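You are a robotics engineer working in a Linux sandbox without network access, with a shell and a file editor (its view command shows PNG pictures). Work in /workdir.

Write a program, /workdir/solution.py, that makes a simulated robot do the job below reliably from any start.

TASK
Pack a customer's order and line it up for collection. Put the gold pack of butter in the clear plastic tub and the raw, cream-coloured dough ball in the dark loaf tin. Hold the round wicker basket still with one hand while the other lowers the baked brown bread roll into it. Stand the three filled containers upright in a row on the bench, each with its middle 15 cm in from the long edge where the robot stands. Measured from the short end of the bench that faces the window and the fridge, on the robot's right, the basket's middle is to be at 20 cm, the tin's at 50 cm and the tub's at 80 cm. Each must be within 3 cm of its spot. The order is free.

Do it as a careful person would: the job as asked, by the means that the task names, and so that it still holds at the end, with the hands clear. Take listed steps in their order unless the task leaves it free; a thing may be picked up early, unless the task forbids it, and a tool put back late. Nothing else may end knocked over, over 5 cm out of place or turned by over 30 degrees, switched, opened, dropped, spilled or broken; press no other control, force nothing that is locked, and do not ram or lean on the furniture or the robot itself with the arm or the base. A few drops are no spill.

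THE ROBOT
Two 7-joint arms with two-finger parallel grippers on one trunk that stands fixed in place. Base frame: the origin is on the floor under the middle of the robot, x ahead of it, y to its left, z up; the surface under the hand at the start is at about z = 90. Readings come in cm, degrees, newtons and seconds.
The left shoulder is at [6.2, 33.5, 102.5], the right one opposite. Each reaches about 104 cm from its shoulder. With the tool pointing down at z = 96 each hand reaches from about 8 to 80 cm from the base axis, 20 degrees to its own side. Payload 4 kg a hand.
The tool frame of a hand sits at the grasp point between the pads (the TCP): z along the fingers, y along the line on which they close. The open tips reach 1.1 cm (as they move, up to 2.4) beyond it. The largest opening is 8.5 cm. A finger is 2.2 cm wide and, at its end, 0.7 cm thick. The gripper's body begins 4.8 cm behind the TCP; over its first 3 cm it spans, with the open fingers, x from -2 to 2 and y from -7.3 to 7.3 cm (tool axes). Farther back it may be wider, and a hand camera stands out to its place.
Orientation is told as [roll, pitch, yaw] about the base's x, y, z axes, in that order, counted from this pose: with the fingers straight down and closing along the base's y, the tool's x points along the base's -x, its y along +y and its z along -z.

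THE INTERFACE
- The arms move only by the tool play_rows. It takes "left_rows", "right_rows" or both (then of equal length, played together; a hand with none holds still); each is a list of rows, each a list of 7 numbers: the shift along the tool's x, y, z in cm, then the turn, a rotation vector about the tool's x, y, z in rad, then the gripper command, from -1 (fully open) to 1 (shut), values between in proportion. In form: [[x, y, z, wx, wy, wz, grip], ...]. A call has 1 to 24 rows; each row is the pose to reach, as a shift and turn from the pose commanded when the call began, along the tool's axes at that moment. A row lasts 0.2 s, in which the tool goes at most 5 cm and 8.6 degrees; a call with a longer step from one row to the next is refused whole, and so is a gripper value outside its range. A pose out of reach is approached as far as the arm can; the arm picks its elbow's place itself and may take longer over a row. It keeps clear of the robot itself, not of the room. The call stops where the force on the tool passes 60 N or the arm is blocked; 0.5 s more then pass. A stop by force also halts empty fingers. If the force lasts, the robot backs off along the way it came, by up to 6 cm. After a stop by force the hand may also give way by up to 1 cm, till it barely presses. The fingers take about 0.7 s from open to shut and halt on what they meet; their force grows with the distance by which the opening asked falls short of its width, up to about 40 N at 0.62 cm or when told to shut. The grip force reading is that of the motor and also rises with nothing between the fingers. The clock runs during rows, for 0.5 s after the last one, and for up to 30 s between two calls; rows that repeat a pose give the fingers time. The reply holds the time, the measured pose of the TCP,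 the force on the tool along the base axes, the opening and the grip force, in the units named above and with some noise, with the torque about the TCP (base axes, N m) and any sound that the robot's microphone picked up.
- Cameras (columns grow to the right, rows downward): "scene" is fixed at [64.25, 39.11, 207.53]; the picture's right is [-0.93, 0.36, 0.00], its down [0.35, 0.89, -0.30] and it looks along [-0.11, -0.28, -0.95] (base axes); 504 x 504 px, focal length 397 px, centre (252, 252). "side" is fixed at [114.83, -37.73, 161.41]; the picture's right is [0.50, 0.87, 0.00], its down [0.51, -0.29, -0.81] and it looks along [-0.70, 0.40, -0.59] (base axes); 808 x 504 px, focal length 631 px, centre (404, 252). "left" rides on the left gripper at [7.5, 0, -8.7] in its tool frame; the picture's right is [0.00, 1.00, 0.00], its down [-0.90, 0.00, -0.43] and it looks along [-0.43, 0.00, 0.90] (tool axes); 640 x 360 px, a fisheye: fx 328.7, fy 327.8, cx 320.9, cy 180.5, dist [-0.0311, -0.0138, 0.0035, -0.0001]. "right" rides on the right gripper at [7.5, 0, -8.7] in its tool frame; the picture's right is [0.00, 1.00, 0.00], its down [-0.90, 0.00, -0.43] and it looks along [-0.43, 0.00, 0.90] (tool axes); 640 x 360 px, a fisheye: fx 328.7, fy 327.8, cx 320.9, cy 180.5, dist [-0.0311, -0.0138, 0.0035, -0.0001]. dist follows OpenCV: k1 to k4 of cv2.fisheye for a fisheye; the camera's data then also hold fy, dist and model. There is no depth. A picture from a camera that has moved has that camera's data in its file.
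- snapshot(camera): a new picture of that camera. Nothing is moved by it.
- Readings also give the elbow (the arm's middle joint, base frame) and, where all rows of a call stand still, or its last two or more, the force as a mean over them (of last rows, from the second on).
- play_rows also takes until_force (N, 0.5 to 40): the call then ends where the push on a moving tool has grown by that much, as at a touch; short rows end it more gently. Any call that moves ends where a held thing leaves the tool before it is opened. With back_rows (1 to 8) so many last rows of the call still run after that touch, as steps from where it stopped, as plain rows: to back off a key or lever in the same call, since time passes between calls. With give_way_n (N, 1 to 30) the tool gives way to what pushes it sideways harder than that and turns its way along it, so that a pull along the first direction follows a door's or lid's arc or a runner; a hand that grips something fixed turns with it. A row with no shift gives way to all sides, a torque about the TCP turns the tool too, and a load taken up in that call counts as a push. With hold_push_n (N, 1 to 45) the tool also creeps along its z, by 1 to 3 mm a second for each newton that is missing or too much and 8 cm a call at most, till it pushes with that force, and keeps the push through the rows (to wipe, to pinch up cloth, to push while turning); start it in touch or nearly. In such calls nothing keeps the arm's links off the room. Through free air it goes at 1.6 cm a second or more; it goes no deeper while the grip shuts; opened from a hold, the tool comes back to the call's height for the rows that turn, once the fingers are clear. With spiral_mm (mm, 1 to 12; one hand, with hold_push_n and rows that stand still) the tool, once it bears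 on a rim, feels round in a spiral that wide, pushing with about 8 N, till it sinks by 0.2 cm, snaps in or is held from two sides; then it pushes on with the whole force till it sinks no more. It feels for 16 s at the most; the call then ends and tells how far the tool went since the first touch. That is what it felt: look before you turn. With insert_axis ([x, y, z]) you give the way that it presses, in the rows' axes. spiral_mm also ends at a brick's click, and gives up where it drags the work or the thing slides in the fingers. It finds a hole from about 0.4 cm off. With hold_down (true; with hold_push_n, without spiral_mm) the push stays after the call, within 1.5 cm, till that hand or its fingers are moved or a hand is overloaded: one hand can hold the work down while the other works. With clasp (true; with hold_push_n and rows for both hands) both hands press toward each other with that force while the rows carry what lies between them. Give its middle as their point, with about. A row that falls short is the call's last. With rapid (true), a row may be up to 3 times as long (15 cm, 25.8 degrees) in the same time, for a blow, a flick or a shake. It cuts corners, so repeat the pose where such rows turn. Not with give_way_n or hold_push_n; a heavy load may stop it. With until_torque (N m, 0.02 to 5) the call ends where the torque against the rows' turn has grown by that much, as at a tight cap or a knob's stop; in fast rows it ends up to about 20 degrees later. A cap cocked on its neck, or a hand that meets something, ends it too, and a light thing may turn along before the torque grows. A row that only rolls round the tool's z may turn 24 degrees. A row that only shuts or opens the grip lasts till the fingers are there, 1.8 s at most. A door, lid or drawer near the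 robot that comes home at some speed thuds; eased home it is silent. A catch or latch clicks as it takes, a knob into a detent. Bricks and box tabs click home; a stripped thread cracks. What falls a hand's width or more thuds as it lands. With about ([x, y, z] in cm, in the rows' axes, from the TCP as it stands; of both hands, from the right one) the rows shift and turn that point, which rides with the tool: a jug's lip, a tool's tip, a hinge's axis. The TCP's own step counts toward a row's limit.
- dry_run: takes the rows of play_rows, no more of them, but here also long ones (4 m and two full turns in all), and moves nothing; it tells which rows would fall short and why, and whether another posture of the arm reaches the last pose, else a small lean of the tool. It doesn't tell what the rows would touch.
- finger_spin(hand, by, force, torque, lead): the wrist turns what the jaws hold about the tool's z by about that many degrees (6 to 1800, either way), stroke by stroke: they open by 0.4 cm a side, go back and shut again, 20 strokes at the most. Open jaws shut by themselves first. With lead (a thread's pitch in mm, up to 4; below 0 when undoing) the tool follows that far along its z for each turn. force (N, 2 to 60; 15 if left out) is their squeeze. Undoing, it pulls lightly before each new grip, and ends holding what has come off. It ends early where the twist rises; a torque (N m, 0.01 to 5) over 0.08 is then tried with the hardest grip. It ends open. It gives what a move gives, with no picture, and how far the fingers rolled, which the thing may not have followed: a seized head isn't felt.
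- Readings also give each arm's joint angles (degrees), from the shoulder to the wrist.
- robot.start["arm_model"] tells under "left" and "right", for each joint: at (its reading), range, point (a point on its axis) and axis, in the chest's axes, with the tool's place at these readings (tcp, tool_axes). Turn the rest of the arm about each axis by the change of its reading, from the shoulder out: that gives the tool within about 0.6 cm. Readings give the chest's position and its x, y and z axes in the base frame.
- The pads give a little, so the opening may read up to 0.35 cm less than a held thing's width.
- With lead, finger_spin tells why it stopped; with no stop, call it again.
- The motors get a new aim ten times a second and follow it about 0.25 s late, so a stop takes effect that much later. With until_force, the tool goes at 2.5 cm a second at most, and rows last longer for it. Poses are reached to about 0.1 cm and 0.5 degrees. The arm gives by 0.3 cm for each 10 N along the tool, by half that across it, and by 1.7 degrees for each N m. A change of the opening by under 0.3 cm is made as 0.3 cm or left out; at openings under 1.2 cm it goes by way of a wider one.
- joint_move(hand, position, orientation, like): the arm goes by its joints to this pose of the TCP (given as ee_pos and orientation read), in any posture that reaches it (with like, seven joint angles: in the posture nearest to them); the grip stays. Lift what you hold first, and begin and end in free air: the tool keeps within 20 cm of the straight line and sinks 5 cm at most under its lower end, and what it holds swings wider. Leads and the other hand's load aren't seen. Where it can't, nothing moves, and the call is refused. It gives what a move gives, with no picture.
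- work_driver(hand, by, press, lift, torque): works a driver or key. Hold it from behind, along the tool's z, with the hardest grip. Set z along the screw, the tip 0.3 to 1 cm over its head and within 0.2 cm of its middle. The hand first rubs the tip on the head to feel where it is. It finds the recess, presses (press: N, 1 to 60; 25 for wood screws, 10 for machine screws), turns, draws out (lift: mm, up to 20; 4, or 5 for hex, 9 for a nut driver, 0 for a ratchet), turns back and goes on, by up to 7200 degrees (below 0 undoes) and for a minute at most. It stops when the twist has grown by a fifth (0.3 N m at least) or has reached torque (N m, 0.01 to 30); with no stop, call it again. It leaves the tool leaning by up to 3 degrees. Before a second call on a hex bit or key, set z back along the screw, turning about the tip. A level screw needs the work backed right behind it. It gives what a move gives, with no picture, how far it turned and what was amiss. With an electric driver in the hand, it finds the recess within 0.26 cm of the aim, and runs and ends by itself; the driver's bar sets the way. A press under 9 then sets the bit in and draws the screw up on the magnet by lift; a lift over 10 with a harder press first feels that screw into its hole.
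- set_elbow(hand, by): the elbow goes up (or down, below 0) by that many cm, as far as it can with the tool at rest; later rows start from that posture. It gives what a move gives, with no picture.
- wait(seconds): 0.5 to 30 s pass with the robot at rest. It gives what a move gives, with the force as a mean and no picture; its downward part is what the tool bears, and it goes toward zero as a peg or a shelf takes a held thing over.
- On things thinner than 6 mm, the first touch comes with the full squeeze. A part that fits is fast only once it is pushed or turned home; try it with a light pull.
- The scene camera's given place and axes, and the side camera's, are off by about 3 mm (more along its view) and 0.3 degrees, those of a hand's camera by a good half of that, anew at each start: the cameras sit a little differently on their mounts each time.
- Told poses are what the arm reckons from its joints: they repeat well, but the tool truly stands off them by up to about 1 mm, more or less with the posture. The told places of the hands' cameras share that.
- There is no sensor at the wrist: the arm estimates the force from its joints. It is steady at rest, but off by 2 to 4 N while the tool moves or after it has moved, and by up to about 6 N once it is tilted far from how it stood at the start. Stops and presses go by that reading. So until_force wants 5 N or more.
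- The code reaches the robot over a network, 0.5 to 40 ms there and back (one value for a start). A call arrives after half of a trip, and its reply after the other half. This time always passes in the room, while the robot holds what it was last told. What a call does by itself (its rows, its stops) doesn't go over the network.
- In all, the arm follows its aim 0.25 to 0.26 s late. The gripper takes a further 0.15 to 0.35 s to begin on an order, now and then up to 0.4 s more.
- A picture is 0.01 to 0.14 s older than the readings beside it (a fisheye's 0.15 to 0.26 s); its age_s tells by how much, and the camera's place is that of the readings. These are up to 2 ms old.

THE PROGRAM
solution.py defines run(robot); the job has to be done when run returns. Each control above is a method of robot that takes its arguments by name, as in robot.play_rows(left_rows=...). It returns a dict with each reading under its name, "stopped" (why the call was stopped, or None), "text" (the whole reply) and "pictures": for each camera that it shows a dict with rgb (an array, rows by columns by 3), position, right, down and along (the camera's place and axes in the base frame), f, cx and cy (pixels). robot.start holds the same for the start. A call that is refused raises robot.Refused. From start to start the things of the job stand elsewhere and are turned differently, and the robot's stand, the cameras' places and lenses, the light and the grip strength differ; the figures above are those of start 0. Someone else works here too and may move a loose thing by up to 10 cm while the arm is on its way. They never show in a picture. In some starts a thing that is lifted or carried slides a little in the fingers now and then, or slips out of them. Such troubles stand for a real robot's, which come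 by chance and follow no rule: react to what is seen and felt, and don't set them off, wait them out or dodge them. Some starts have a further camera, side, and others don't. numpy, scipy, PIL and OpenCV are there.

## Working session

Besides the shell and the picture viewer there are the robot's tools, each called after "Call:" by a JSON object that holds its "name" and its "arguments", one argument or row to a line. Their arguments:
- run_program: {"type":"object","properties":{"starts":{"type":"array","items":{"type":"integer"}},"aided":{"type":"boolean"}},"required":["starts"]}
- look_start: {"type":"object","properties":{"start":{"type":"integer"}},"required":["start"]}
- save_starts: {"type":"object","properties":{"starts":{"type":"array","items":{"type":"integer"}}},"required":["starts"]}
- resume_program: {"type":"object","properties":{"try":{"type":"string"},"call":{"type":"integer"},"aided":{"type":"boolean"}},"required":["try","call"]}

Start 0 reads:
time: 0.0
left_ee_pos: [34.94, 13.92, 119.13]
left_orientation: [-0.1, 0.0, -0.1]
left_wrist_force: [0.0, 0.0, 0.0]
left_wrist_torque: [0.0, 0.0, 0.0]
left_opening: 8.52
left_finger_force: 0.2
left_joint angles: [26.9, 5.3, -7.0, 74.3, 0.6, 100.4, 146.2]
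left_elbow: [9.58, 31.8, 144.41]
right_ee_pos: [34.08, -15.85, 119.09]
right_orientation: [0.0, 0.0, -0.1]
right_wrist_force: [0.0, 0.0, 0.0]
right_wrist_torque: [0.0, 0.0, 0.0]
right_opening: 8.52
right_finger_force: 0.1
right_joint angles: [30.8, 2.7, -0.4, 77.2, 0.0, 100.2, 148.8]
right_elbow: [8.02, -32.41, 144.51]
chest position: [0.01, -0.0, 102.48]
chest axes: [[1.0, -0.0004, 0.0], [0.0004, 1.0, 0.0], [0.0, 0.0, 1.0]]
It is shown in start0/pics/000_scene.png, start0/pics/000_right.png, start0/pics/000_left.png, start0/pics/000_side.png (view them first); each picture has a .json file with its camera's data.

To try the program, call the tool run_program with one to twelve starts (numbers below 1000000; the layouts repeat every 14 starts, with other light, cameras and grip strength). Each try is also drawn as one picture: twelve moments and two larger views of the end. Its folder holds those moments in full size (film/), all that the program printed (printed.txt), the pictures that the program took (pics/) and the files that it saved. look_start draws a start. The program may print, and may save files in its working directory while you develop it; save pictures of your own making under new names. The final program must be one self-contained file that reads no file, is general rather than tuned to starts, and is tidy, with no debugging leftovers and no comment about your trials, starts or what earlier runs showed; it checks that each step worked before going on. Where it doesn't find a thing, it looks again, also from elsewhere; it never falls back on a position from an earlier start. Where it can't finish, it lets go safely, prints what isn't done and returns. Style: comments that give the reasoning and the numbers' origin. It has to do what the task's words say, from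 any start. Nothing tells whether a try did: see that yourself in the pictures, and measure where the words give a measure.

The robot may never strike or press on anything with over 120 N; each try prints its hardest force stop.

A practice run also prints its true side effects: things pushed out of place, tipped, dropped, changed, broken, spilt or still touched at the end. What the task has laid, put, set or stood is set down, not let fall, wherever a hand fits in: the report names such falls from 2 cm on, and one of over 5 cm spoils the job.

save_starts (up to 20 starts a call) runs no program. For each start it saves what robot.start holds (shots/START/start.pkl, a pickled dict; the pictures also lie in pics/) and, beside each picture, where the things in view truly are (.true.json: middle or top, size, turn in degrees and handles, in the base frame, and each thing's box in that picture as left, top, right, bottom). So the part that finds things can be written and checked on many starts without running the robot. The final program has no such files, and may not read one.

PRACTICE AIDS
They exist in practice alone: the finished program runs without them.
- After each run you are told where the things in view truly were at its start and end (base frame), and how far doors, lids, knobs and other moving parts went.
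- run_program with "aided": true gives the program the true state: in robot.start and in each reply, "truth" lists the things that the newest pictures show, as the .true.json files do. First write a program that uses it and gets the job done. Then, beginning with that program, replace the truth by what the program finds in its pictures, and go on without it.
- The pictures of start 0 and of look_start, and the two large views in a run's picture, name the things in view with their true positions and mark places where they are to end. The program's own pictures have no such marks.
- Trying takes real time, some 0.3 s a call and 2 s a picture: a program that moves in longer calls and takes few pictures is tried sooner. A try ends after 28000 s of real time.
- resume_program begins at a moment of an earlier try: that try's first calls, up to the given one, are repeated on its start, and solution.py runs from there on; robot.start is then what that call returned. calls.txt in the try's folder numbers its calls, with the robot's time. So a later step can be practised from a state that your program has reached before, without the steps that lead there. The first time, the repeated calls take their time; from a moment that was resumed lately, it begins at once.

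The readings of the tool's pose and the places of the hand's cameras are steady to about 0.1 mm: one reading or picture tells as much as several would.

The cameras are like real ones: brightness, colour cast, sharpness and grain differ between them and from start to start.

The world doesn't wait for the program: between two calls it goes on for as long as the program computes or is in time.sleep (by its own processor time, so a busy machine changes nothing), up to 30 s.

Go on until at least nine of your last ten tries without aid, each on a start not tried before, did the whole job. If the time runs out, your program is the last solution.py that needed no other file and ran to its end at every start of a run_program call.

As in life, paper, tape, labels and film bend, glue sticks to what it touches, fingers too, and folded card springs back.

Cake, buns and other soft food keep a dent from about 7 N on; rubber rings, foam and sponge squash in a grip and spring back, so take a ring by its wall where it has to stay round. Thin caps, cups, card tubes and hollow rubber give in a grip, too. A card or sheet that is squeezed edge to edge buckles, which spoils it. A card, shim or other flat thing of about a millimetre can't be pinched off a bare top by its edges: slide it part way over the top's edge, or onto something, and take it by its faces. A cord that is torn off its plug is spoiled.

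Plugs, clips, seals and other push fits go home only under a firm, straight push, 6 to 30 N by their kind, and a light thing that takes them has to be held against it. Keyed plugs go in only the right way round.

```bash
cd /workdir; ls -laR . | head -50; for f in start0/pics/*.json; do echo $f; cat $f; echo; done; nproc; free -g; python3 -V; pip list 2>/dev/null
```

```text
.:
total 16
drwxr-xr-x  4 agent agent 4096 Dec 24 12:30 .
drwxr-xr-x 22 root  root  4096 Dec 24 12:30 ..
drwxr-xr-x  2 agent agent 4096 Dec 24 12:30 pics
drwxr-xr-x  3 agent agent 4096 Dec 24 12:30 start0

./pics:
total 8
drwxr-xr-x 2 agent agent 4096 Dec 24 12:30 .
drwxr-xr-x 4 agent agent 4096 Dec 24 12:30 ..

./start0:
total 12
drwxr-xr-x 3 agent agent 4096 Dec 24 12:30 .
drwxr-xr-x 4 agent agent 4096 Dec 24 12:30 ..
drwxr-xr-x 2 agent agent 4096 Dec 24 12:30 pics

./start0/pics:
total 1672
drwxr-xr-x 2 agent agent   4096 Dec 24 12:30 .
drwxr-xr-x 3 agent agent   4096 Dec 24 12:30 ..
-rw-r--r-- 1 agent agent    271 Jan  1  1970 000_left.json
-rw-r--r-- 1 agent agent 311263 Jan  1  1970 000_left.png
-rw-r--r-- 1 agent agent    273 Jan  1  1970 000_right.json
-rw-r--r-- 1 agent agent 334840 Jan  1  1970 000_right.png
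-rw-r--r-- 1 agent agent    196 Jan  1  1970 000_scene.json
-rw-r--r-- 1 agent agent 453721 Jan  1  1970 000_scene.png
-rw-r--r-- 1 agent agent    196 Jan  1  1970 000_side.json
-rw-r--r-- 1 agent agent 583197 Jan  1  1970 000_side.png
start0/pics/000_left.json
{"position": [27.41, 13.94, 127.91], "right": [0.0022, 1.0, -0.0026], "down": [0.903, -0.0009, 0.4298], "along": [0.4298, -0.0032, -0.903], "f": 328.7, "cx": 320.9, "cy": 180.5, "fy": 327.8, "dist": [-0.0311, -0.0138, 0.0035, -0.0001], "model": "fisheye", "age_s": 0.154}
start0/pics/000_right.json
{"position": [26.52, -15.75, 127.79], "right": [0.0019, 1.0, -0.0014], "down": [0.9031, -0.0011, 0.4294], "along": [0.4294, -0.002, -0.9031], "f": 328.7, "cx": 320.9, "cy": 180.5, "fy": 327.8, "dist": [-0.0311, -0.0138, 0.0035, -0.0001], "model": "fisheye", "age_s": 0.185}
start0/pics/000_scene.json
{"position": [64.25, 39.11, 207.53], "right": [-0.9311, 0.3648, 0.0], "down": [0.3478, 0.8877, -0.3017], "along": [-0.1101, -0.2809, -0.9534], "f": 397.3, "cx": 252.0, "cy": 252.0, "age_s": 0.069}
start0/pics/000_side.json
{"position": [114.83, -37.73, 161.41], "right": [0.4998, 0.8661, 0.0], "down": [0.5095, -0.294, -0.8087], "along": [-0.7004, 0.4042, -0.5883], "f": 630.8, "cx": 404.0, "cy": 252.0, "age_s": 0.063}
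2
               total        used        free      shared  buff/cache   available
Mem:               3           0           3           0           0           3
Swap:              0           0           0
Python 3.13.15
```

View /workdir/start0/pics/000_scene.png

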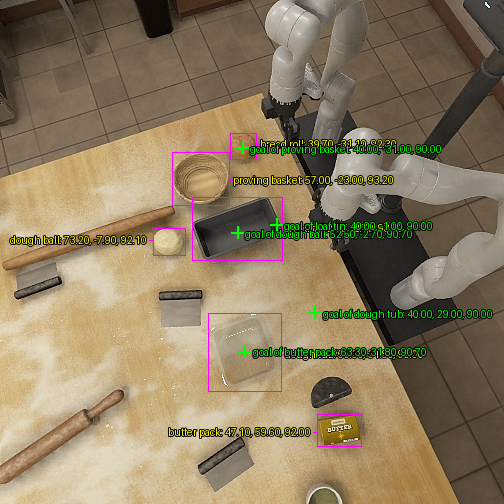

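View /workdir/start0/pics/000_side.png

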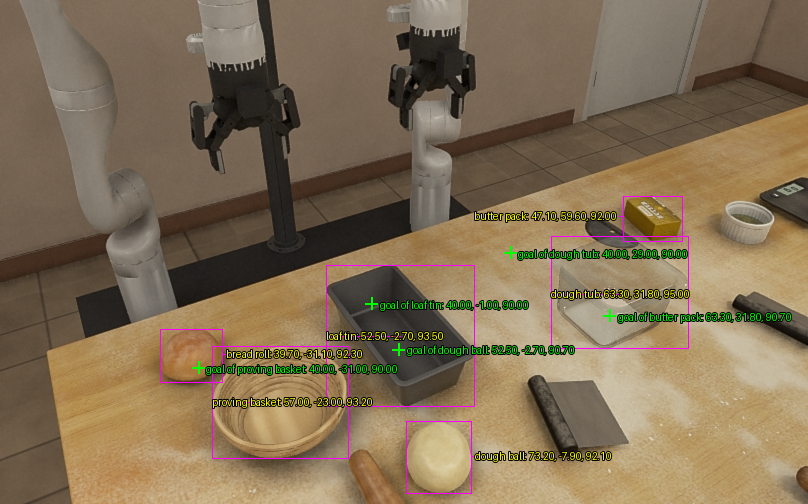

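View /workdir/start0/pics/000_left.png

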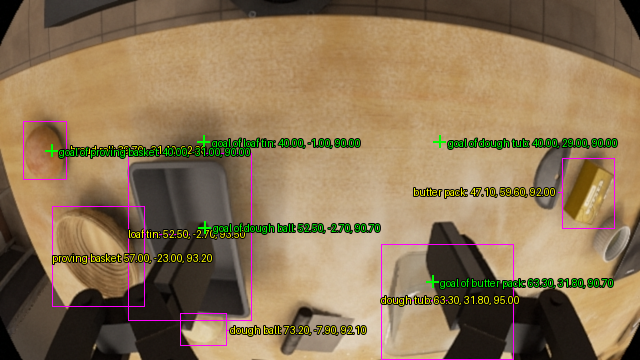

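View /workdir/start0/pics/000_right.png

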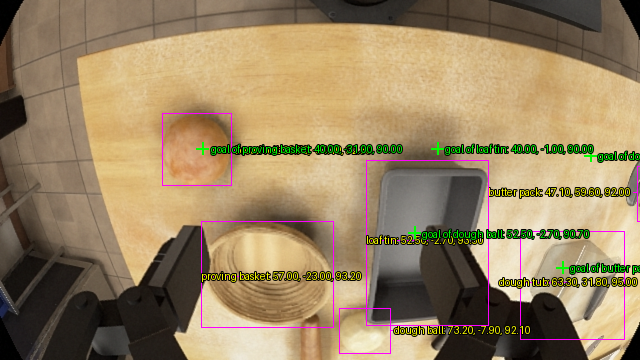

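Call:
{"name": "save_starts", "arguments": {
  "starts": [0,1,2,3,4,5,6,7,8,9,10,11,12,13,14,15,16,17,18,19]
}}

```text
shots/0: start.pkl, pics/000_scene.true.json, pics/000_right.true.json, pics/000_left.true.json, pics/000_side.true.json
shots/1: start.pkl, pics/000_scene.true.json, pics/000_right.true.json, pics/000_left.true.json, pics/000_side.true.json
shots/2: start.pkl, pics/000_scene.true.json, pics/000_right.true.json, pics/000_left.true.json, pics/000_side.true.json
shots/3: start.pkl, pics/000_scene.true.json, pics/000_right.true.json, pics/000_left.true.json, pics/000_side.true.json
shots/4: start.pkl, pics/000_scene.true.json, pics/000_right.true.json, pics/000_left.true.json, pics/000_side.true.json
shots/5: start.pkl, pics/000_scene.true.json, pics/000_right.true.json, pics/000_left.true.json, pics/000_side.true.json
shots/6: start.pkl, pics/000_scene.true.json, pics/000_right.true.json, pics/000_left.true.json, pics/000_side.true.json
shots/7: start.pkl, pics/000_scene.true.json, pics/000_right.true.json, pics/000_left.true.json, pics/000_side.true.json
shots/8: start.pkl, pics/000_scene.true.json, pics/000_right.true.json, pics/000_left.true.json, pics/000_side.true.json
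shots/9: start.pkl, pics/000_scene.true.json, pics/000_right.true.json, pics/000_left.true.json, pics/000_side.true.json
shots/10: start.pkl, pics/000_scene.true.json, pics/000_right.true.json, pics/000_left.true.json, pics/000_side.true.json
shots/11: start.pkl, pics/000_scene.true.json, pics/000_right.true.json, pics/000_left.true.json, pics/000_side.true.json
shots/12: start.pkl, pics/000_scene.true.json, pics/000_right.true.json, pics/000_left.true.json, pics/000_side.true.json
shots/13: start.pkl, pics/000_scene.true.json, pics/000_right.true.json, pics/000_left.true.json, pics/000_side.true.json
shots/14: start.pkl, pics/000_scene.true.json, pics/000_right.true.json, pics/000_left.true.json, pics/000_side.true.json
shots/15: start.pkl, pics/000_scene.true.json, pics/000_right.true.json, pics/000_left.true.json, pics/000_side.true.json
shots/16: start.pkl, pics/000_scene.true.json, pics/000_right.true.json, pics/000_left.true.json, pics/000_side.true.json
shots/17: start.pkl, pics/000_scene.true.json, pics/000_right.true.json, pics/000_left.true.json, pics/000_side.true.json
shots/18: start.pkl, pics/000_scene.true.json, pics/000_right.true.json, pics/000_left.true.json, pics/000_side.true.json
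shots/19: start.pkl, pics/000_scene.true.json, pics/000_right.true.json, pics/000_left.true.json, pics/000_side.true.json
```

```bash
cd /workdir; python3 -c "
import numpy, scipy, cv2, PIL
print(numpy.__version__, scipy.__version__, cv2.__version__, PIL.__version__)
import importlib
for m in ['sklearn','skimage','torch','matplotlib','numba','mujoco']:
    try:
        importlib.import_module(m); print(m,'ok')
    except Exception as e: print(m,'no')
"; which gcc g++ cc
```

```text
2.3.5 1.16.1 4.12.0 12.3.0
sklearn no
skimage no
torch no
matplotlib no
numba no
mujoco okwhich: no gcc in (/usr/local/sbin:/usr/local/bin:/usr/sbin:/usr/bin:/sbin:/bin)
which: no g++ in (/usr/local/sbin:/usr/local/bin:/usr/sbin:/usr/bin:/sbin:/bin)
which: no cc in (/usr/local/sbin:/usr/local/bin:/usr/sbin:/usr/bin:/sbin:/bin)
```

```bash
cd /workdir; ls shots/0 shots/0/pics; cat shots/0/pics/000_scene.true.json; echo; python3 -c "
import pickle
s=pickle.load(open('shots/0/start.pkl','rb'))
for k,v in s.items():
    if k=='pictures':
        for c,p in v.items(): print(c,{a:(b.shape if hasattr(b,'shape') else b) for a,b in p.items()})
    else: print(k,':',v)
"
```

```text
shots/0:
pics
start.pkl

shots/0/pics:
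000_left.json
000_left.png
000_left.true.json
000_right.json
000_right.png
000_right.true.json
000_scene.json
000_scene.png
000_scene.true.json
000_side.json
000_side.png
000_side.true.json
{"time_s": 0.0, "things": [{"name": "butter pack", "centre": [47.1, 59.6, 92.0], "size": [10.0, 6.2, 4.0], "yaw": 167.0, "tilt": 0, "foot_top_z": [90.0, 94.0], "box": [317, 414, 361, 446]}, {"name": "dough tub", "centre": [63.3, 31.8, 95.0], "size": [17.6, 16.2, 10.0], "yaw": -91.0, "tilt": 0, "foot_top_z": [90.0, 100.0], "box": [208, 313, 281, 391]}, {"name": "bench top", "top": [91.0, 53.0, 90.0], "size": [124.0, 196.0], "yaw": 180.0}, {"name": "dough ball", "centre": [73.2, -7.9, 92.1], "corners": [[73.2, -12.3, 91.6], [77.9, -8.8, 91.6], [73.8, -3.9, 90.9], [68.6, -7.3, 91.5]], "top_z": 94.8, "box": [153, 228, 185, 255]}, {"name": "loaf tin", "centre": [52.5, -2.7, 93.5], "size": [25.0, 13.0, 7.0], "yaw": 180.0, "tilt": 0, "foot_top_z": [90.0, 97.0], "box": [192, 197, 282, 260]}, {"name": "proving basket", "centre": [57.0, -23.0, 93.2], "size": [17.6, 17.2, 6.3], "yaw": 180.0, "tilt": 0, "foot_top_z": [90.0, 96.3], "box": [172, 152, 229, 205]}, {"name": "bread roll", "centre": [39.7, -31.1, 92.3], "corners": [[41.4, -35.3, 91.8], [43.9, -29.4, 91.7], [38.0, -27.1, 91.2], [35.5, -33.0, 91.6]], "top_z": 95.4, "box": [230, 133, 256, 159]}]}
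stopped : None
text : time: 0.0
left_ee_pos: [34.94, 13.92, 119.13]
left_orientation: [-0.1, 0.0, -0.1]
left_wrist_force: [0.0, 0.0, 0.0]
left_wrist_torque: [0.0, 0.0, 0.0]
left_opening: 8.52
left_finger_force: 0.2
left_joint angles: [26.9, 5.3, -7.0, 74.3, 0.6, 100.4, 146.2]
left_elbow: [9.58, 31.8, 144.41]
right_ee_pos: [34.08, -15.85, 119.09]
right_orientation: [0.0, 0.0, -0.1]
right_wrist_force: [0.0, 0.0, 0.0]
right_wrist_torque: [0.0, 0.0, 0.0]
right_opening: 8.52
right_finger_force: 0.1
right_joint angles: [30.8, 2.7, -0.4, 77.2, 0.0, 100.2, 148.8]
right_elbow: [8.02, -32.41, 144.51]
chest position: [0.01, -0.0, 102.48]
chest axes: [[1.0, -0.0004, 0.0], [0.0004, 1.0, 0.0], [0.0, 0.0, 1.0]]
time : 0.0
left_ee_pos : [34.94, 13.92, 119.13]
left_orientation : [-0.1, 0.0, -0.1]
left_wrist_force : [0.0, 0.0, 0.0]
left_wrist_torque : [0.0, 0.0, 0.0]
left_opening : 8.52
left_finger_force : 0.2
left_joint angles : [26.9, 5.3, -7.0, 74.3, 0.6, 100.4, 146.2]
left_elbow : [9.58, 31.8, 144.41]
right_ee_pos : [34.08, -15.85, 119.09]
right_orientation : [0.0, 0.0, -0.1]
right_wrist_force : [0.0, 0.0, 0.0]
right_wrist_torque : [0.0, 0.0, 0.0]
right_opening : 8.52
right_finger_force : 0.1
right_joint angles : [30.8, 2.7, -0.4, 77.2, 0.0, 100.2, 148.8]
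right_elbow : [8.02, -32.41, 144.51]
chest position : [0.01, -0.0, 102.48]
chest axes : [[1.0, -0.0004, 0.0], [0.0004, 1.0, 0.0], [0.0, 0.0, 1.0]]
scene {'position': (3,), 'right': (3,), 'down': (3,), 'along': (3,), 'f': 397.3, 'cx': 252.0, 'cy': 252.0, 'age_s': 0.069, 'rgb': (504, 504, 3)}
right {'position': (3,), 'right': (3,), 'down': (3,), 'along': (3,), 'f': 328.7, 'cx': 320.9, 'cy': 180.5, 'fy': 327.8, 'dist': (4,), 'model': 'fisheye', 'age_s': 0.185, 'rgb': (360, 640, 3)}
left {'position': (3,), 'right': (3,), 'down': (3,), 'along': (3,), 'f': 328.7, 'cx': 320.9, 'cy': 180.5, 'fy': 327.8, 'dist': (4,), 'model': 'fisheye', 'age_s': 0.154, 'rgb': (360, 640, 3)}
side {'position': (3,), 'right': (3,), 'down': (3,), 'along': (3,), 'f': 630.8, 'cx': 404.0, 'cy': 252.0, 'age_s': 0.063, 'rgb': (504, 808, 3)}
arm_model : {'left': {'at': [26.94, 5.29, -7.03, 74.33, 0.56, 100.38, 146.2], 'range': [[-175.0, 175.0], [-126.0, 126.0], [-175.0, 175.0], [2.0, 145.0], [-175.0, 175.0], [-117.0, 117.0], [-175.0, 175.0]], 'point': [[6.0, 33.0, -12.84], [6.24, 33.48, 0.0], [8.26, 33.17, 20.95], [9.64, 31.76, 41.9], [26.31, 19.82, 45.68], [34.96, 14.01, 47.59], [34.94, 13.97, 30.85]], 'axis': [[0.0, 0.0, -1.0], [0.453, 0.8915, 0.0], [0.0822, -0.0418, 0.9957], [0.5582, 0.8296, -0.0113], [0.8171, -0.5473, 0.1808], [0.5568, 0.8307, -0.0017], [-0.0004, -0.0018, -1.0]], 'slides': [False, False, False, False, False, False, False], 'tcp': [34.94, 13.94, 16.65], 'tool_axes': [[-1.0, 0.0006, 0.0004], [0.0006, 1.0, -0.0018], [-0.0004, -0.0018, -1.0]]}, 'right': {'at': [30.83, 2.73, -0.36, 77.15, 0.01, 100.15, 148.79], 'range': [[-175.0, 175.0], [-126.0, 126.0], [-175.0, 175.0], [2.0, 145.0], [-175.0, 175.0], [-117.0, 117.0], [-175.0, 175.0]], 'point': [[6.0, -33.0, -12.84], [6.28, -33.46, 0.0], [7.46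, -33.5, 21.01], [7.99, -32.44, 42.03], [25.21, -21.27, 45.69], [34.13, -15.85, 47.55], [34.11, -15.84, 30.81]], 'axis': [[0.0, 0.0, 1.0], [-0.5125, 0.8587, 0.0], [-0.0408, -0.0244, -0.9989], [-0.5178, 0.8555, 0.0003], [-0.8422, -0.5097, -0.1757], [-0.5178, 0.8555, 0.0001], [0.0005, 0.0003, 1.0]], 'slides': [False, False, False, False, False, False, False], 'tcp': [34.1, -15.85, 16.6], 'tool_axes': [[-1.0, 0.0005, 0.0005], [0.0005, 1.0, -0.0003], [-0.0005, -0.0003, -1.0]]}}
```

```bash
cd /workdir; python3 -c "
import json,glob,pickle
for i in range(20):
    s=pickle.load(open(f'shots/{i}/start.pkl','rb'))
    print('== start',i, list(s['pictures']), s['left_ee_pos'], s['right_ee_pos'], s['left_orientation'], s['chest position'], s['pictures']['scene']['position'], s['pictures']['scene']['f'], s['pictures']['scene']['rgb'].shape)
    d={}
    for f in sorted(glob.glob(f'shots/{i}/pics/*.true.json')):
        for t in json.load(open(f))['things']: d[t['name']]=t
    for k in sorted(d):
        t=d[k]; print('   ',k, t.get('centre',t.get('top')), t.get('size'), t.get('yaw'), t.get('top_z',''), t.get('corners',''))
"
python3 -c "
import cv2,numpy as np
for a,b,n in [(0,6,'a'),(6,12,'b'),(12,18,'c')]:
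    ims=[cv2.resize(cv2.imread(f'/workdir/shots/{i}/pics/000_scene.png'),(600,600)) for i in range(a,b)]
    cv2.imwrite(f'/tmp/m_{n}.png',np.vstack([np.hstack(ims[:3]),np.hstack(ims[3:])]))
"
```

```text
== start 0 ['scene', 'right', 'left', 'side'] [34.94, 13.92, 119.13] [34.08, -15.85, 119.09] [-0.1, 0.0, -0.1] [0.01, -0.0, 102.48] [ 64.25  39.11 207.53] 397.3 (504, 504, 3)
    bench top [91.0, 53.0, 90.0] [124.0, 196.0] 180.0  
    bread roll [39.7, -31.1, 92.3] None None 95.4 [[41.4, -35.3, 91.8], [43.9, -29.4, 91.7], [38.0, -27.1, 91.2], [35.5, -33.0, 91.6]]
    butter pack [47.1, 59.6, 92.0] [10.0, 6.2, 4.0] 167.0  
    dough ball [73.2, -7.9, 92.1] None None 94.8 [[73.2, -12.3, 91.6], [77.9, -8.8, 91.6], [73.8, -3.9, 90.9], [68.6, -7.3, 91.5]]
    dough tub [63.3, 31.8, 95.0] [17.6, 16.2, 10.0] -91.0  
    loaf tin [52.5, -2.7, 93.5] [25.0, 13.0, 7.0] 180.0  
    proving basket [57.0, -23.0, 93.2] [17.6, 17.2, 6.3] 180.0  
== start 1 ['scene', 'right', 'left', 'side'] [35.96, 11.19, 121.45] [33.97, -16.21, 121.78] [0.0, 0.0, -0.1] [-0.02, 0.0, 102.47] [ 54.06  -1.59 210.45] 417.0 (504, 504, 3)
    bench top [91.0, 43.0, 90.0] [124.0, 196.0] 180.0  
    bowl scraper [45.0, 39.7, 90.2] [12.0, 6.6, 0.5] 180.0  
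    bread roll [36.6, -34.2, 92.3] None None 95.4 [[34.0, -37.9, 91.8], [40.3, -36.8, 91.7], [39.1, -30.7, 91.2], [32.8, -31.7, 91.6]]
    butter pack [42.6, 50.6, 92.0] [10.0, 6.2, 4.0] 84.0  
    dough ball [73.2, -17.9, 92.1] None None 94.8 [[73.2, -22.3, 91.6], [77.9, -18.8, 91.6], [73.8, -13.9, 90.9], [68.6, -17.3, 91.5]]
    dough tub [62.5, 22.4, 95.0] [17.6, 16.2, 10.0] 106.0  
    loaf tin [46.9, -9.8, 93.5] [25.0, 13.0, 7.0] 180.0  
    proving basket [55.3, -33.4, 93.2] [17.6, 17.2, 6.3] 91.0  
== start 2 ['scene', 'right', 'left', 'side'] [36.39, 9.52, 122.35] [33.12, -17.87, 119.09] [0.0, 0.0, -0.1] [-0.01, 0.0, 102.48] [ 66.44  17.21 198.93] 473.9 (504, 504, 3)
    bread roll [42.1, -31.1, 92.3] None None 95.4 [[38.9, -34.3, 91.8], [45.3, -34.3, 91.7], [45.1, -28.1, 91.2], [38.8, -28.0, 91.6]]
    butter pack [53.2, 34.6, 92.0] [10.0, 6.2, 4.0] -170.0  
    dough ball [83.2, -12.9, 92.1] None None 94.8 [[83.2, -17.3, 91.6], [87.9, -13.8, 91.6], [83.8, -8.9, 90.9], [78.6, -12.3, 91.5]]
    dough tub [65.3, 16.6, 95.0] [17.6, 16.2, 10.0] 78.0  
    loaf tin [57.0, -2.0, 93.5] [25.0, 13.0, 7.0] 180.0  
    proving basket [60.9, -30.7, 93.2] [17.6, 17.2, 6.3] -166.0  
== start 3 ['scene', 'right', 'left', 'side'] [35.42, 12.84, 119.08] [34.17, -15.69, 119.09] [-0.1, -0.1, 0.2] [0.01, -0.0, 102.47] [ 63.98 -15.31 202.82] 414.5 (504, 504, 3)
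    bread roll [37.7, -34.2, 92.3] None None 95.4 [[37.0, -38.6, 91.8], [42.2, -34.9, 91.7], [38.4, -29.9, 91.2], [33.2, -33.7, 91.6]]
    butter pack [42.2, 19.0, 92.0] [10.0, 6.2, 4.0] 111.0  
    dough ball [78.2, -12.9, 92.1] None None 94.8 [[78.2, -17.3, 91.6], [82.9, -13.8, 91.6], [78.8, -8.9, 90.9], [73.6, -12.3, 91.5]]
    dough tub [64.5, 31.5, 95.0] [17.6, 16.2, 10.0] -92.0  
    loaf tin [52.0, -2.9, 93.5] [25.0, 13.0, 7.0] 180.0  
    proving basket [61.0, -20.4, 93.2] [17.6, 17.2, 6.3] -4.0  
== start 4 ['scene', 'right', 'left', 'side'] [36.16, 10.48, 122.24] [33.56, -17.01, 119.11] [0.0, -0.1, 0.1] [0.0, 0.01, 102.47] [ 65.37  -8.51 205.1 ] 446.9 (504, 504, 3)
    bread roll [36.1, -39.9, 92.3] None None 95.4 [[37.6, -44.1, 91.8], [40.4, -38.3, 91.7], [34.6, -35.9, 91.2], [31.9, -41.6, 91.6]]
    butter pack [45.4, 35.1, 92.0] [10.0, 6.2, 4.0] 135.0  
    dough ball [78.2, -12.9, 92.1] None None 94.8 [[78.2, -17.3, 91.6], [82.9, -13.7, 91.6], [78.8, -8.9, 90.9], [73.6, -12.3, 91.5]]
    dough tub [66.2, 26.2, 95.0] [17.6, 16.2, 10.0] -4.0  
    loaf tin [54.8, -1.1, 93.5] [25.0, 13.0, 7.0] -180.0  
    proving basket [57.4, -25.2, 93.2] [17.6, 17.2, 6.3] 167.0  
== start 5 ['scene', 'right', 'left', 'side'] [36.62, 8.38, 122.92] [34.88, -14.15, 119.11] [0.1, 0.0, -0.1] [0.01, 0.0, 102.48] [ 74.53  13.33 212.62] 506.5 (504, 504, 3)
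    bread roll [40.0, -46.6, 92.3] None None 95.4 [[43.0, -50.0, 91.7], [43.2, -43.8, 91.2], [36.8, -43.3, 91.6], [36.6, -49.5, 91.8]]
    butter pack [46.0, 49.4, 92.0] [10.0, 6.2, 4.0] -6.0  
    dough ball [83.2, -17.9, 92.1] None None 94.8 [[83.2, -22.3, 91.6], [87.9, -18.8, 91.6], [83.8, -13.9, 90.9], [78.6, -17.3, 91.5]]
    dough tub [70.4, 24.5, 95.0] [17.6, 16.2, 10.0] 67.0  
    loaf tin [53.7, -0.3, 93.5] [25.0, 13.0, 7.0] 180.0  
    proving basket [62.3, -31.4, 93.2] [17.6, 17.2, 6.3] -164.0  
== start 6 ['scene', 'right', 'left', 'side'] [36.7, 7.95, 121.6] [31.77, -20.08, 122.9] [0.0, 0.2, -0.1] [0.02, 0.0, 102.5] [ 61.12 -10.91 204.51] 424.1 (504, 504, 3)
    bench top [96.0, 48.0, 90.0] [124.0, 196.0] 180.0  
    bread roll [37.1, -41.1, 92.3] None None 95.4 [[39.1, -44.9, 91.2], [41.0, -38.8, 91.6], [35.0, -37.2, 91.8], [33.1, -43.3, 91.7]]
    butter pack [43.1, 29.0, 92.0] [10.0, 6.2, 4.0] 138.0  
    dough ball [78.2, -12.9, 92.1] None None 94.8 [[78.2, -17.3, 91.6], [82.9, -13.8, 91.6], [78.8, -8.9, 90.9], [73.6, -12.3, 91.5]]
    dough tub [67.0, 22.0, 95.0] [17.6, 16.2, 10.0] 180.0  
    loaf tin [56.0, -7.5, 93.5] [25.0, 13.0, 7.0] 180.0  
    proving basket [64.6, -39.0, 93.2] [17.6, 17.2, 6.3] 74.0  
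== start 7 ['scene', 'right', 'left', 'side'] [37.14, 6.03, 119.08] [32.92, -18.23, 119.07] [0.0, 0.0, -0.1] [0.0, -0.02, 102.47] [ 59.28  14.53 202.42] 461.9 (504, 504, 3)
    bench top [101.0, 43.0, 90.0] [124.0, 196.0] 180.0  
    bread roll [41.3, -28.2, 92.3] None None 95.4 [[39.0, -32.2, 91.7], [44.9, -30.6, 91.5], [43.4, -24.2, 91.6], [37.4, -26.0, 91.8]]
    butter pack [55.4, 11.1, 92.0] [10.0, 6.2, 4.0] 161.0  
    dough ball [83.2, -17.9, 92.1] None None 94.8 [[83.2, -22.3, 91.6], [87.9, -18.8, 91.6], [83.8, -13.9, 90.9], [78.6, -17.3, 91.5]]
    dough tub [72.0, 17.0, 95.0] [17.6, 16.2, 10.0] 180.0  
    loaf tin [57.9, -13.4, 93.5] [25.0, 13.0, 7.0] 180.0  
    proving basket [67.4, -44.3, 93.2] [17.6, 17.2, 6.3] 22.0  
== start 8 ['scene', 'right', 'left', 'side'] [31.64, 56.8, 119.11] [33.07, -17.89, 119.11] [0.0, 0.0, 0.0] [0.0, 0.0, 102.48] [ 67.88   6.72 209.37] 367.5 (504, 504, 3)
    bench top [91.0, 48.0, 90.0] [124.0, 196.0] 180.0  
    bowl scraper [45.0, 44.7, 90.2] [12.0, 6.6, 0.5] 180.0  
    bread roll [37.0, -24.6, 92.3] None None 95.4 [[36.0, -29.1, 91.6], [41.3, -25.8, 91.8], [38.2, -20.2, 91.7], [32.9, -23.2, 91.5]]
    butter pack [64.1, 34.6, 92.0] [10.0, 6.2, 4.0] 179.0  
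    dough ball [73.2, -12.9, 92.1] None None 94.8 [[73.2, -17.3, 91.6], [77.9, -13.8, 91.6], [73.8, -8.9, 90.9], [68.6, -12.3, 91.5]]
    dough tub [62.0, 22.0, 95.0] [17.6, 16.2, 10.0] 180.0  
    kitchen scale tare button [53.9, 84.5, 91.9] None None  
    loaf tin [44.7, 0.8, 93.5] [25.0, 13.0, 7.0] 180.0  
    proving basket [55.2, -18.0, 93.2] [17.6, 17.2, 6.3] -165.0  
    ramekin [58.0, 69.0, 92.3] [9.0, 8.8, 4.6] 180.0  
== start 9 ['scene', 'right', 'left', 'side'] [33.48, 54.62, 119.09] [32.44, -19.02, 119.12] [0.0, 0.0, 0.0] [0.0, -0.01, 102.49] [ 6.5970e+01 -1.7000e-01  2.1021e+02] 326.7 (504, 504, 3)
    bench top [96.0, 43.0, 90.0] [124.0, 196.0] 180.0  
    bowl scraper [50.0, 39.7, 90.2] [12.0, 6.6, 0.5] 180.0  
    bread roll [40.3, -32.3, 92.3] None None 95.4 [[40.3, -36.9, 91.7], [44.6, -32.3, 91.2], [40.2, -27.8, 91.6], [35.8, -32.3, 91.8]]
    butter pack [63.5, 41.4, 92.0] [10.0, 6.2, 4.0] 144.0  
    dough ball [78.2, -17.9, 92.1] None None 94.8 [[78.2, -22.3, 91.6], [82.9, -18.8, 91.6], [78.8, -13.9, 90.9], [73.6, -17.3, 91.5]]
    dough tub [67.2, 23.1, 95.0] [17.6, 16.2, 10.0] -99.0  
    kitchen scale tare button [58.9, 79.5, 91.9] None None  
    loaf tin [56.8, -7.2, 93.5] [25.0, 13.0, 7.0] 180.0  
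    proving basket [61.1, -28.1, 93.2] [17.6, 17.2, 6.3] 90.0  
    ramekin [63.0, 64.0, 92.3] [9.0, 8.8, 4.6] 180.0  
== start 10 ['scene', 'right', 'left', 'side'] [34.57, 14.75, 122.17] [39.1, -24.35, 119.09] [0.0, 0.0, -0.1] [-0.0, -0.01, 102.48] [ 69.51  31.77 201.36] 402.7 (504, 504, 3)
    bench top [91.0, 48.0, 90.0] [124.0, 196.0] 180.0  
    bread roll [36.1, -32.4, 92.3] None None 95.4 [[34.1, -36.5, 91.6], [40.0, -34.5, 91.8], [38.2, -28.4, 91.7], [32.3, -30.4, 91.2]]
    butter pack [30.6, 15.9, 92.0] [10.0, 6.2, 4.0] -123.0  
    dough ball [73.2, -12.9, 92.1] None None 94.8 [[73.2, -17.3, 91.6], [77.9, -13.8, 91.6], [73.8, -8.9, 90.9], [68.6, -12.3, 91.5]]
    dough tub [63.8, 30.4, 95.0] [17.6, 16.2, 10.0] -44.0  
    loaf tin [48.0, -7.2, 93.5] [25.0, 13.0, 7.0] 180.0  
    proving basket [57.0, -28.0, 93.2] [17.6, 17.2, 6.3] 180.0  
== start 11 ['scene', 'right', 'left', 'side'] [35.53, 12.32, 119.09] [34.14, -15.79, 119.1] [0.0, 0.0, 0.0] [-0.0, -0.01, 102.48] [ 5.8000e+01 -1.8000e-01  2.0984e+02] 505.3 (504, 504, 3)
    bench top [91.0, 48.0, 90.0] [124.0, 196.0] 180.0  
    bread roll [32.2, -26.2, 92.3] None None 95.4 [[35.0, -29.5, 91.2], [35.5, -23.1, 91.6], [29.3, -22.8, 91.8], [28.7, -29.2, 91.7]]
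    butter pack [30.8, 17.4, 92.0] [10.0, 6.2, 4.0] 68.0  
    dough ball [73.2, -12.9, 92.1] None None 94.8 [[73.2, -17.3, 91.6], [77.9, -13.8, 91.6], [73.8, -8.9, 90.9], [68.6, -12.3, 91.5]]
    dough tub [66.3, 30.5, 95.0] [17.6, 16.2, 10.0] 130.0  
    loaf tin [51.0, -6.4, 93.5] [25.0, 13.0, 7.0] 180.0  
    proving basket [54.9, -27.9, 93.2] [17.6, 17.2, 6.3] 107.0  
== start 12 ['scene', 'right', 'left', 'side'] [34.7, 14.57, 119.11] [34.8, -14.32, 119.11] [0.0, 0.0, 0.0] [-0.01, -0.01, 102.49] [ 61.08  25.55 198.79] 456.9 (504, 504, 3)
    bread roll [49.5, -8.8, 92.3] None None 95.4 [[51.6, -12.6, 91.2], [53.4, -6.5, 91.6], [47.4, -4.9, 91.8], [45.5, -11.0, 91.7]]
    butter pack [33.4, 25.2, 92.0] [10.0, 6.2, 4.0] -99.0  
    dough ball [73.2, -7.9, 92.1] None None 94.8 [[73.2, -12.3, 91.6], [77.9, -8.8, 91.6], [73.8, -3.9, 90.9], [68.6, -7.3, 91.5]]
    dough tub [62.0, 27.0, 95.0] [17.6, 16.2, 10.0] 180.0  
    loaf tin [46.2, 4.3, 93.5] [25.0, 13.0, 7.0] 180.0  
    proving basket [55.2, -28.8, 93.2] [17.6, 17.2, 6.3] 86.0  
== start 13 ['scene', 'right', 'left', 'side'] [36.72, 8.21, 119.17] [38.82, -24.76, 119.12] [-0.1, 0.0, 0.0] [0.01, 0.0, 102.5] [ 73.5  -31.43 197.63] 471.6 (504, 504, 3)
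    bread roll [38.4, -37.3, 92.3] None None 95.4 [[36.5, -41.4, 91.7], [42.3, -39.1, 91.2], [40.1, -33.1, 91.6], [34.3, -35.4, 91.8]]
    butter pack [51.9, 28.0, 92.0] [10.0, 6.2, 4.0] 113.0  
    dough ball [78.2, -12.9, 92.1] None None 94.8 [[78.2, -17.3, 91.6], [82.9, -13.8, 91.6], [78.8, -8.9, 90.9], [73.6, -12.3, 91.5]]
    dough tub [67.0, 22.0, 95.0] [17.6, 16.2, 10.0] 180.0  
    loaf tin [57.1, -17.8, 93.5] [25.0, 13.0, 7.0] 180.0  
    proving basket [60.0, -37.7, 93.2] [17.6, 17.2, 6.3] 88.0  
== start 14 ['scene', 'right', 'left', 'side'] [34.52, 15.04, 119.11] [34.88, -14.09, 119.11] [0.1, 0.1, 0.4] [-0.01, -0.0, 102.48] [ 48.98  -3.34 211.2 ] 433.1 (504, 504, 3)
    bench top [91.0, 53.0, 90.0] [124.0, 196.0] 180.0  
    bread roll [39.7, -31.1, 92.3] None None 95.4 [[41.4, -35.3, 91.8], [43.9, -29.4, 91.7], [38.0, -27.1, 91.2], [35.5, -33.0, 91.6]]
    butter pack [47.1, 59.6, 92.0] [10.0, 6.2, 4.0] 167.0  
    dough ball [73.2, -7.9, 92.1] None None 94.8 [[73.2, -12.3, 91.6], [77.9, -8.8, 91.6], [73.8, -3.9, 90.9], [68.6, -7.3, 91.5]]
    dough tub [63.3, 31.8, 95.0] [17.6, 16.2, 10.0] -91.0  
    loaf tin [52.5, -2.7, 93.5] [25.0, 13.0, 7.0] 180.0  
    proving basket [57.0, -23.0, 93.2] [17.6, 17.2, 6.3] 180.0  
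== start 15 ['scene', 'right', 'left', 'side'] [36.95, 7.09, 119.09] [38.8, -24.7, 119.12] [0.1, 0.0, 0.0] [0.01, 0.0, 102.48] [ 58.77 -15.1  207.75] 556.2 (504, 504, 3)
    bread roll [36.6, -34.2, 92.3] None None 95.4 [[34.0, -37.9, 91.8], [40.3, -36.8, 91.7], [39.1, -30.7, 91.2], [32.8, -31.7, 91.6]]
    butter pack [42.6, 50.6, 92.0] [10.0, 6.2, 4.0] 84.0  
    dough ball [73.2, -17.9, 92.1] None None 94.8 [[73.2, -22.3, 91.6], [77.9, -18.8, 91.6], [73.8, -13.9, 90.9], [68.6, -17.3, 91.5]]
    dough tub [62.5, 22.4, 95.0] [17.6, 16.2, 10.0] 106.0  
    loaf tin [46.9, -9.8, 93.5] [25.0, 13.0, 7.0] 180.0  
    proving basket [55.3, -33.4, 93.2] [17.6, 17.2, 6.3] 91.0  
== start 16 ['scene', 'right', 'left', 'side'] [36.71, 8.15, 119.06] [33.22, -17.62, 119.11] [0.0, 0.0, -0.1] [0.0, 0.01, 102.48] [ 75.75 -15.14 197.99] 490.3 (504, 504, 3)
    bread roll [42.1, -31.1, 92.3] None None 95.4 [[38.9, -34.3, 91.8], [45.3, -34.3, 91.7], [45.1, -28.1, 91.2], [38.8, -28.0, 91.6]]
    butter pack [53.2, 34.6, 92.0] [10.0, 6.2, 4.0] -170.0  
    dough ball [83.2, -12.9, 92.1] None None 94.8 [[83.2, -17.3, 91.6], [87.9, -13.8, 91.6], [83.8, -8.9, 90.9], [78.6, -12.3, 91.5]]
    dough tub [65.3, 16.6, 95.0] [17.6, 16.2, 10.0] 78.0  
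    loaf tin [57.0, -2.0, 93.5] [25.0, 13.0, 7.0] 180.0  
    proving basket [60.9, -30.7, 93.2] [17.6, 17.2, 6.3] -166.0  
== start 17 ['scene', 'right', 'left', 'side'] [34.01, 16.14, 119.06] [33.94, -16.2, 119.08] [0.0, 0.0, 0.1] [-0.01, 0.0, 102.48] [ 71.96  -7.8  202.2 ] 426.5 (504, 504, 3)
    bench top [96.0, 48.0, 90.0] [124.0, 196.0] 180.0  
    bowl scraper [50.0, 44.7, 90.2] [12.0, 6.6, 0.5] 180.0  
    bread roll [37.7, -34.2, 92.3] None None 95.4 [[37.0, -38.6, 91.8], [42.2, -34.9, 91.7], [38.4, -29.9, 91.2], [33.2, -33.7, 91.6]]
    butter pack [42.2, 19.0, 92.0] [10.0, 6.2, 4.0] 111.0  
    dough ball [78.2, -12.9, 92.1] None None 94.8 [[78.2, -17.3, 91.6], [82.9, -13.8, 91.6], [78.8, -8.9, 90.9], [73.6, -12.3, 91.5]]
    dough tub [64.5, 31.5, 95.0] [17.6, 16.2, 10.0] -92.0  
    loaf tin [52.0, -2.9, 93.5] [25.0, 13.0, 7.0] 180.0  
    proving basket [61.0, -20.4, 93.2] [17.6, 17.2, 6.3] -4.0  
== start 18 ['scene', 'right', 'left', 'side'] [34.77, 14.31, 119.07] [32.74, -18.48, 119.1] [0.0, 0.0, 0.0] [-0.01, -0.01, 102.47] [ 60.7   23.58 202.51] 488.4 (504, 504, 3)
    bench top [96.0, 48.0, 90.0] [124.0, 196.0] 180.0  
    bread roll [36.1, -39.9, 92.3] None None 95.4 [[37.6, -44.1, 91.8], [40.4, -38.3, 91.7], [34.6, -35.9, 91.2], [31.9, -41.7, 91.6]]
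    butter pack [45.4, 35.1, 92.0] [10.0, 6.2, 4.0] 135.0  
    dough ball [78.2, -12.9, 92.1] None None 94.8 [[78.2, -17.3, 91.6], [82.9, -13.8, 91.6], [78.8, -8.9, 90.9], [73.6, -12.3, 91.5]]
    dough tub [66.2, 26.2, 95.0] [17.6, 16.2, 10.0] -4.0  
    loaf tin [54.8, -1.1, 93.5] [25.0, 13.0, 7.0] 180.0  
    proving basket [57.4, -25.2, 93.2] [17.6, 17.2, 6.3] 166.0  
== start 19 ['scene', 'right', 'left', 'side'] [35.84, 11.48, 119.07] [38.5, -25.16, 119.11] [0.0, 0.0, 0.0] [0.0, 0.01, 102.49] [ 88.38  12.47 208.88] 478.1 (504, 504, 3)
    bench top [101.0, 43.0, 90.0] [124.0, 196.0] 180.0  
    bread roll [40.0, -46.6, 92.3] None None 95.4 [[43.0, -50.0, 91.7], [43.2, -43.8, 91.2], [36.8, -43.3, 91.6], [36.6, -49.5, 91.8]]
    butter pack [46.0, 49.4, 92.0] [10.0, 6.2, 4.0] -6.0  
    dough ball [83.2, -17.9, 92.1] None None 94.8 [[83.2, -22.3, 91.6], [87.9, -18.8, 91.6], [83.8, -13.9, 90.9], [78.6, -17.3, 91.5]]
    dough tub [70.4, 24.5, 95.0] [17.6, 16.2, 10.0] 67.0  
    loaf tin [53.7, -0.3, 93.5] [25.0, 13.0, 7.0] 180.0  
    proving basket [62.3, -31.4, 93.2] [17.6, 17.2, 6.3] -164.0  
```

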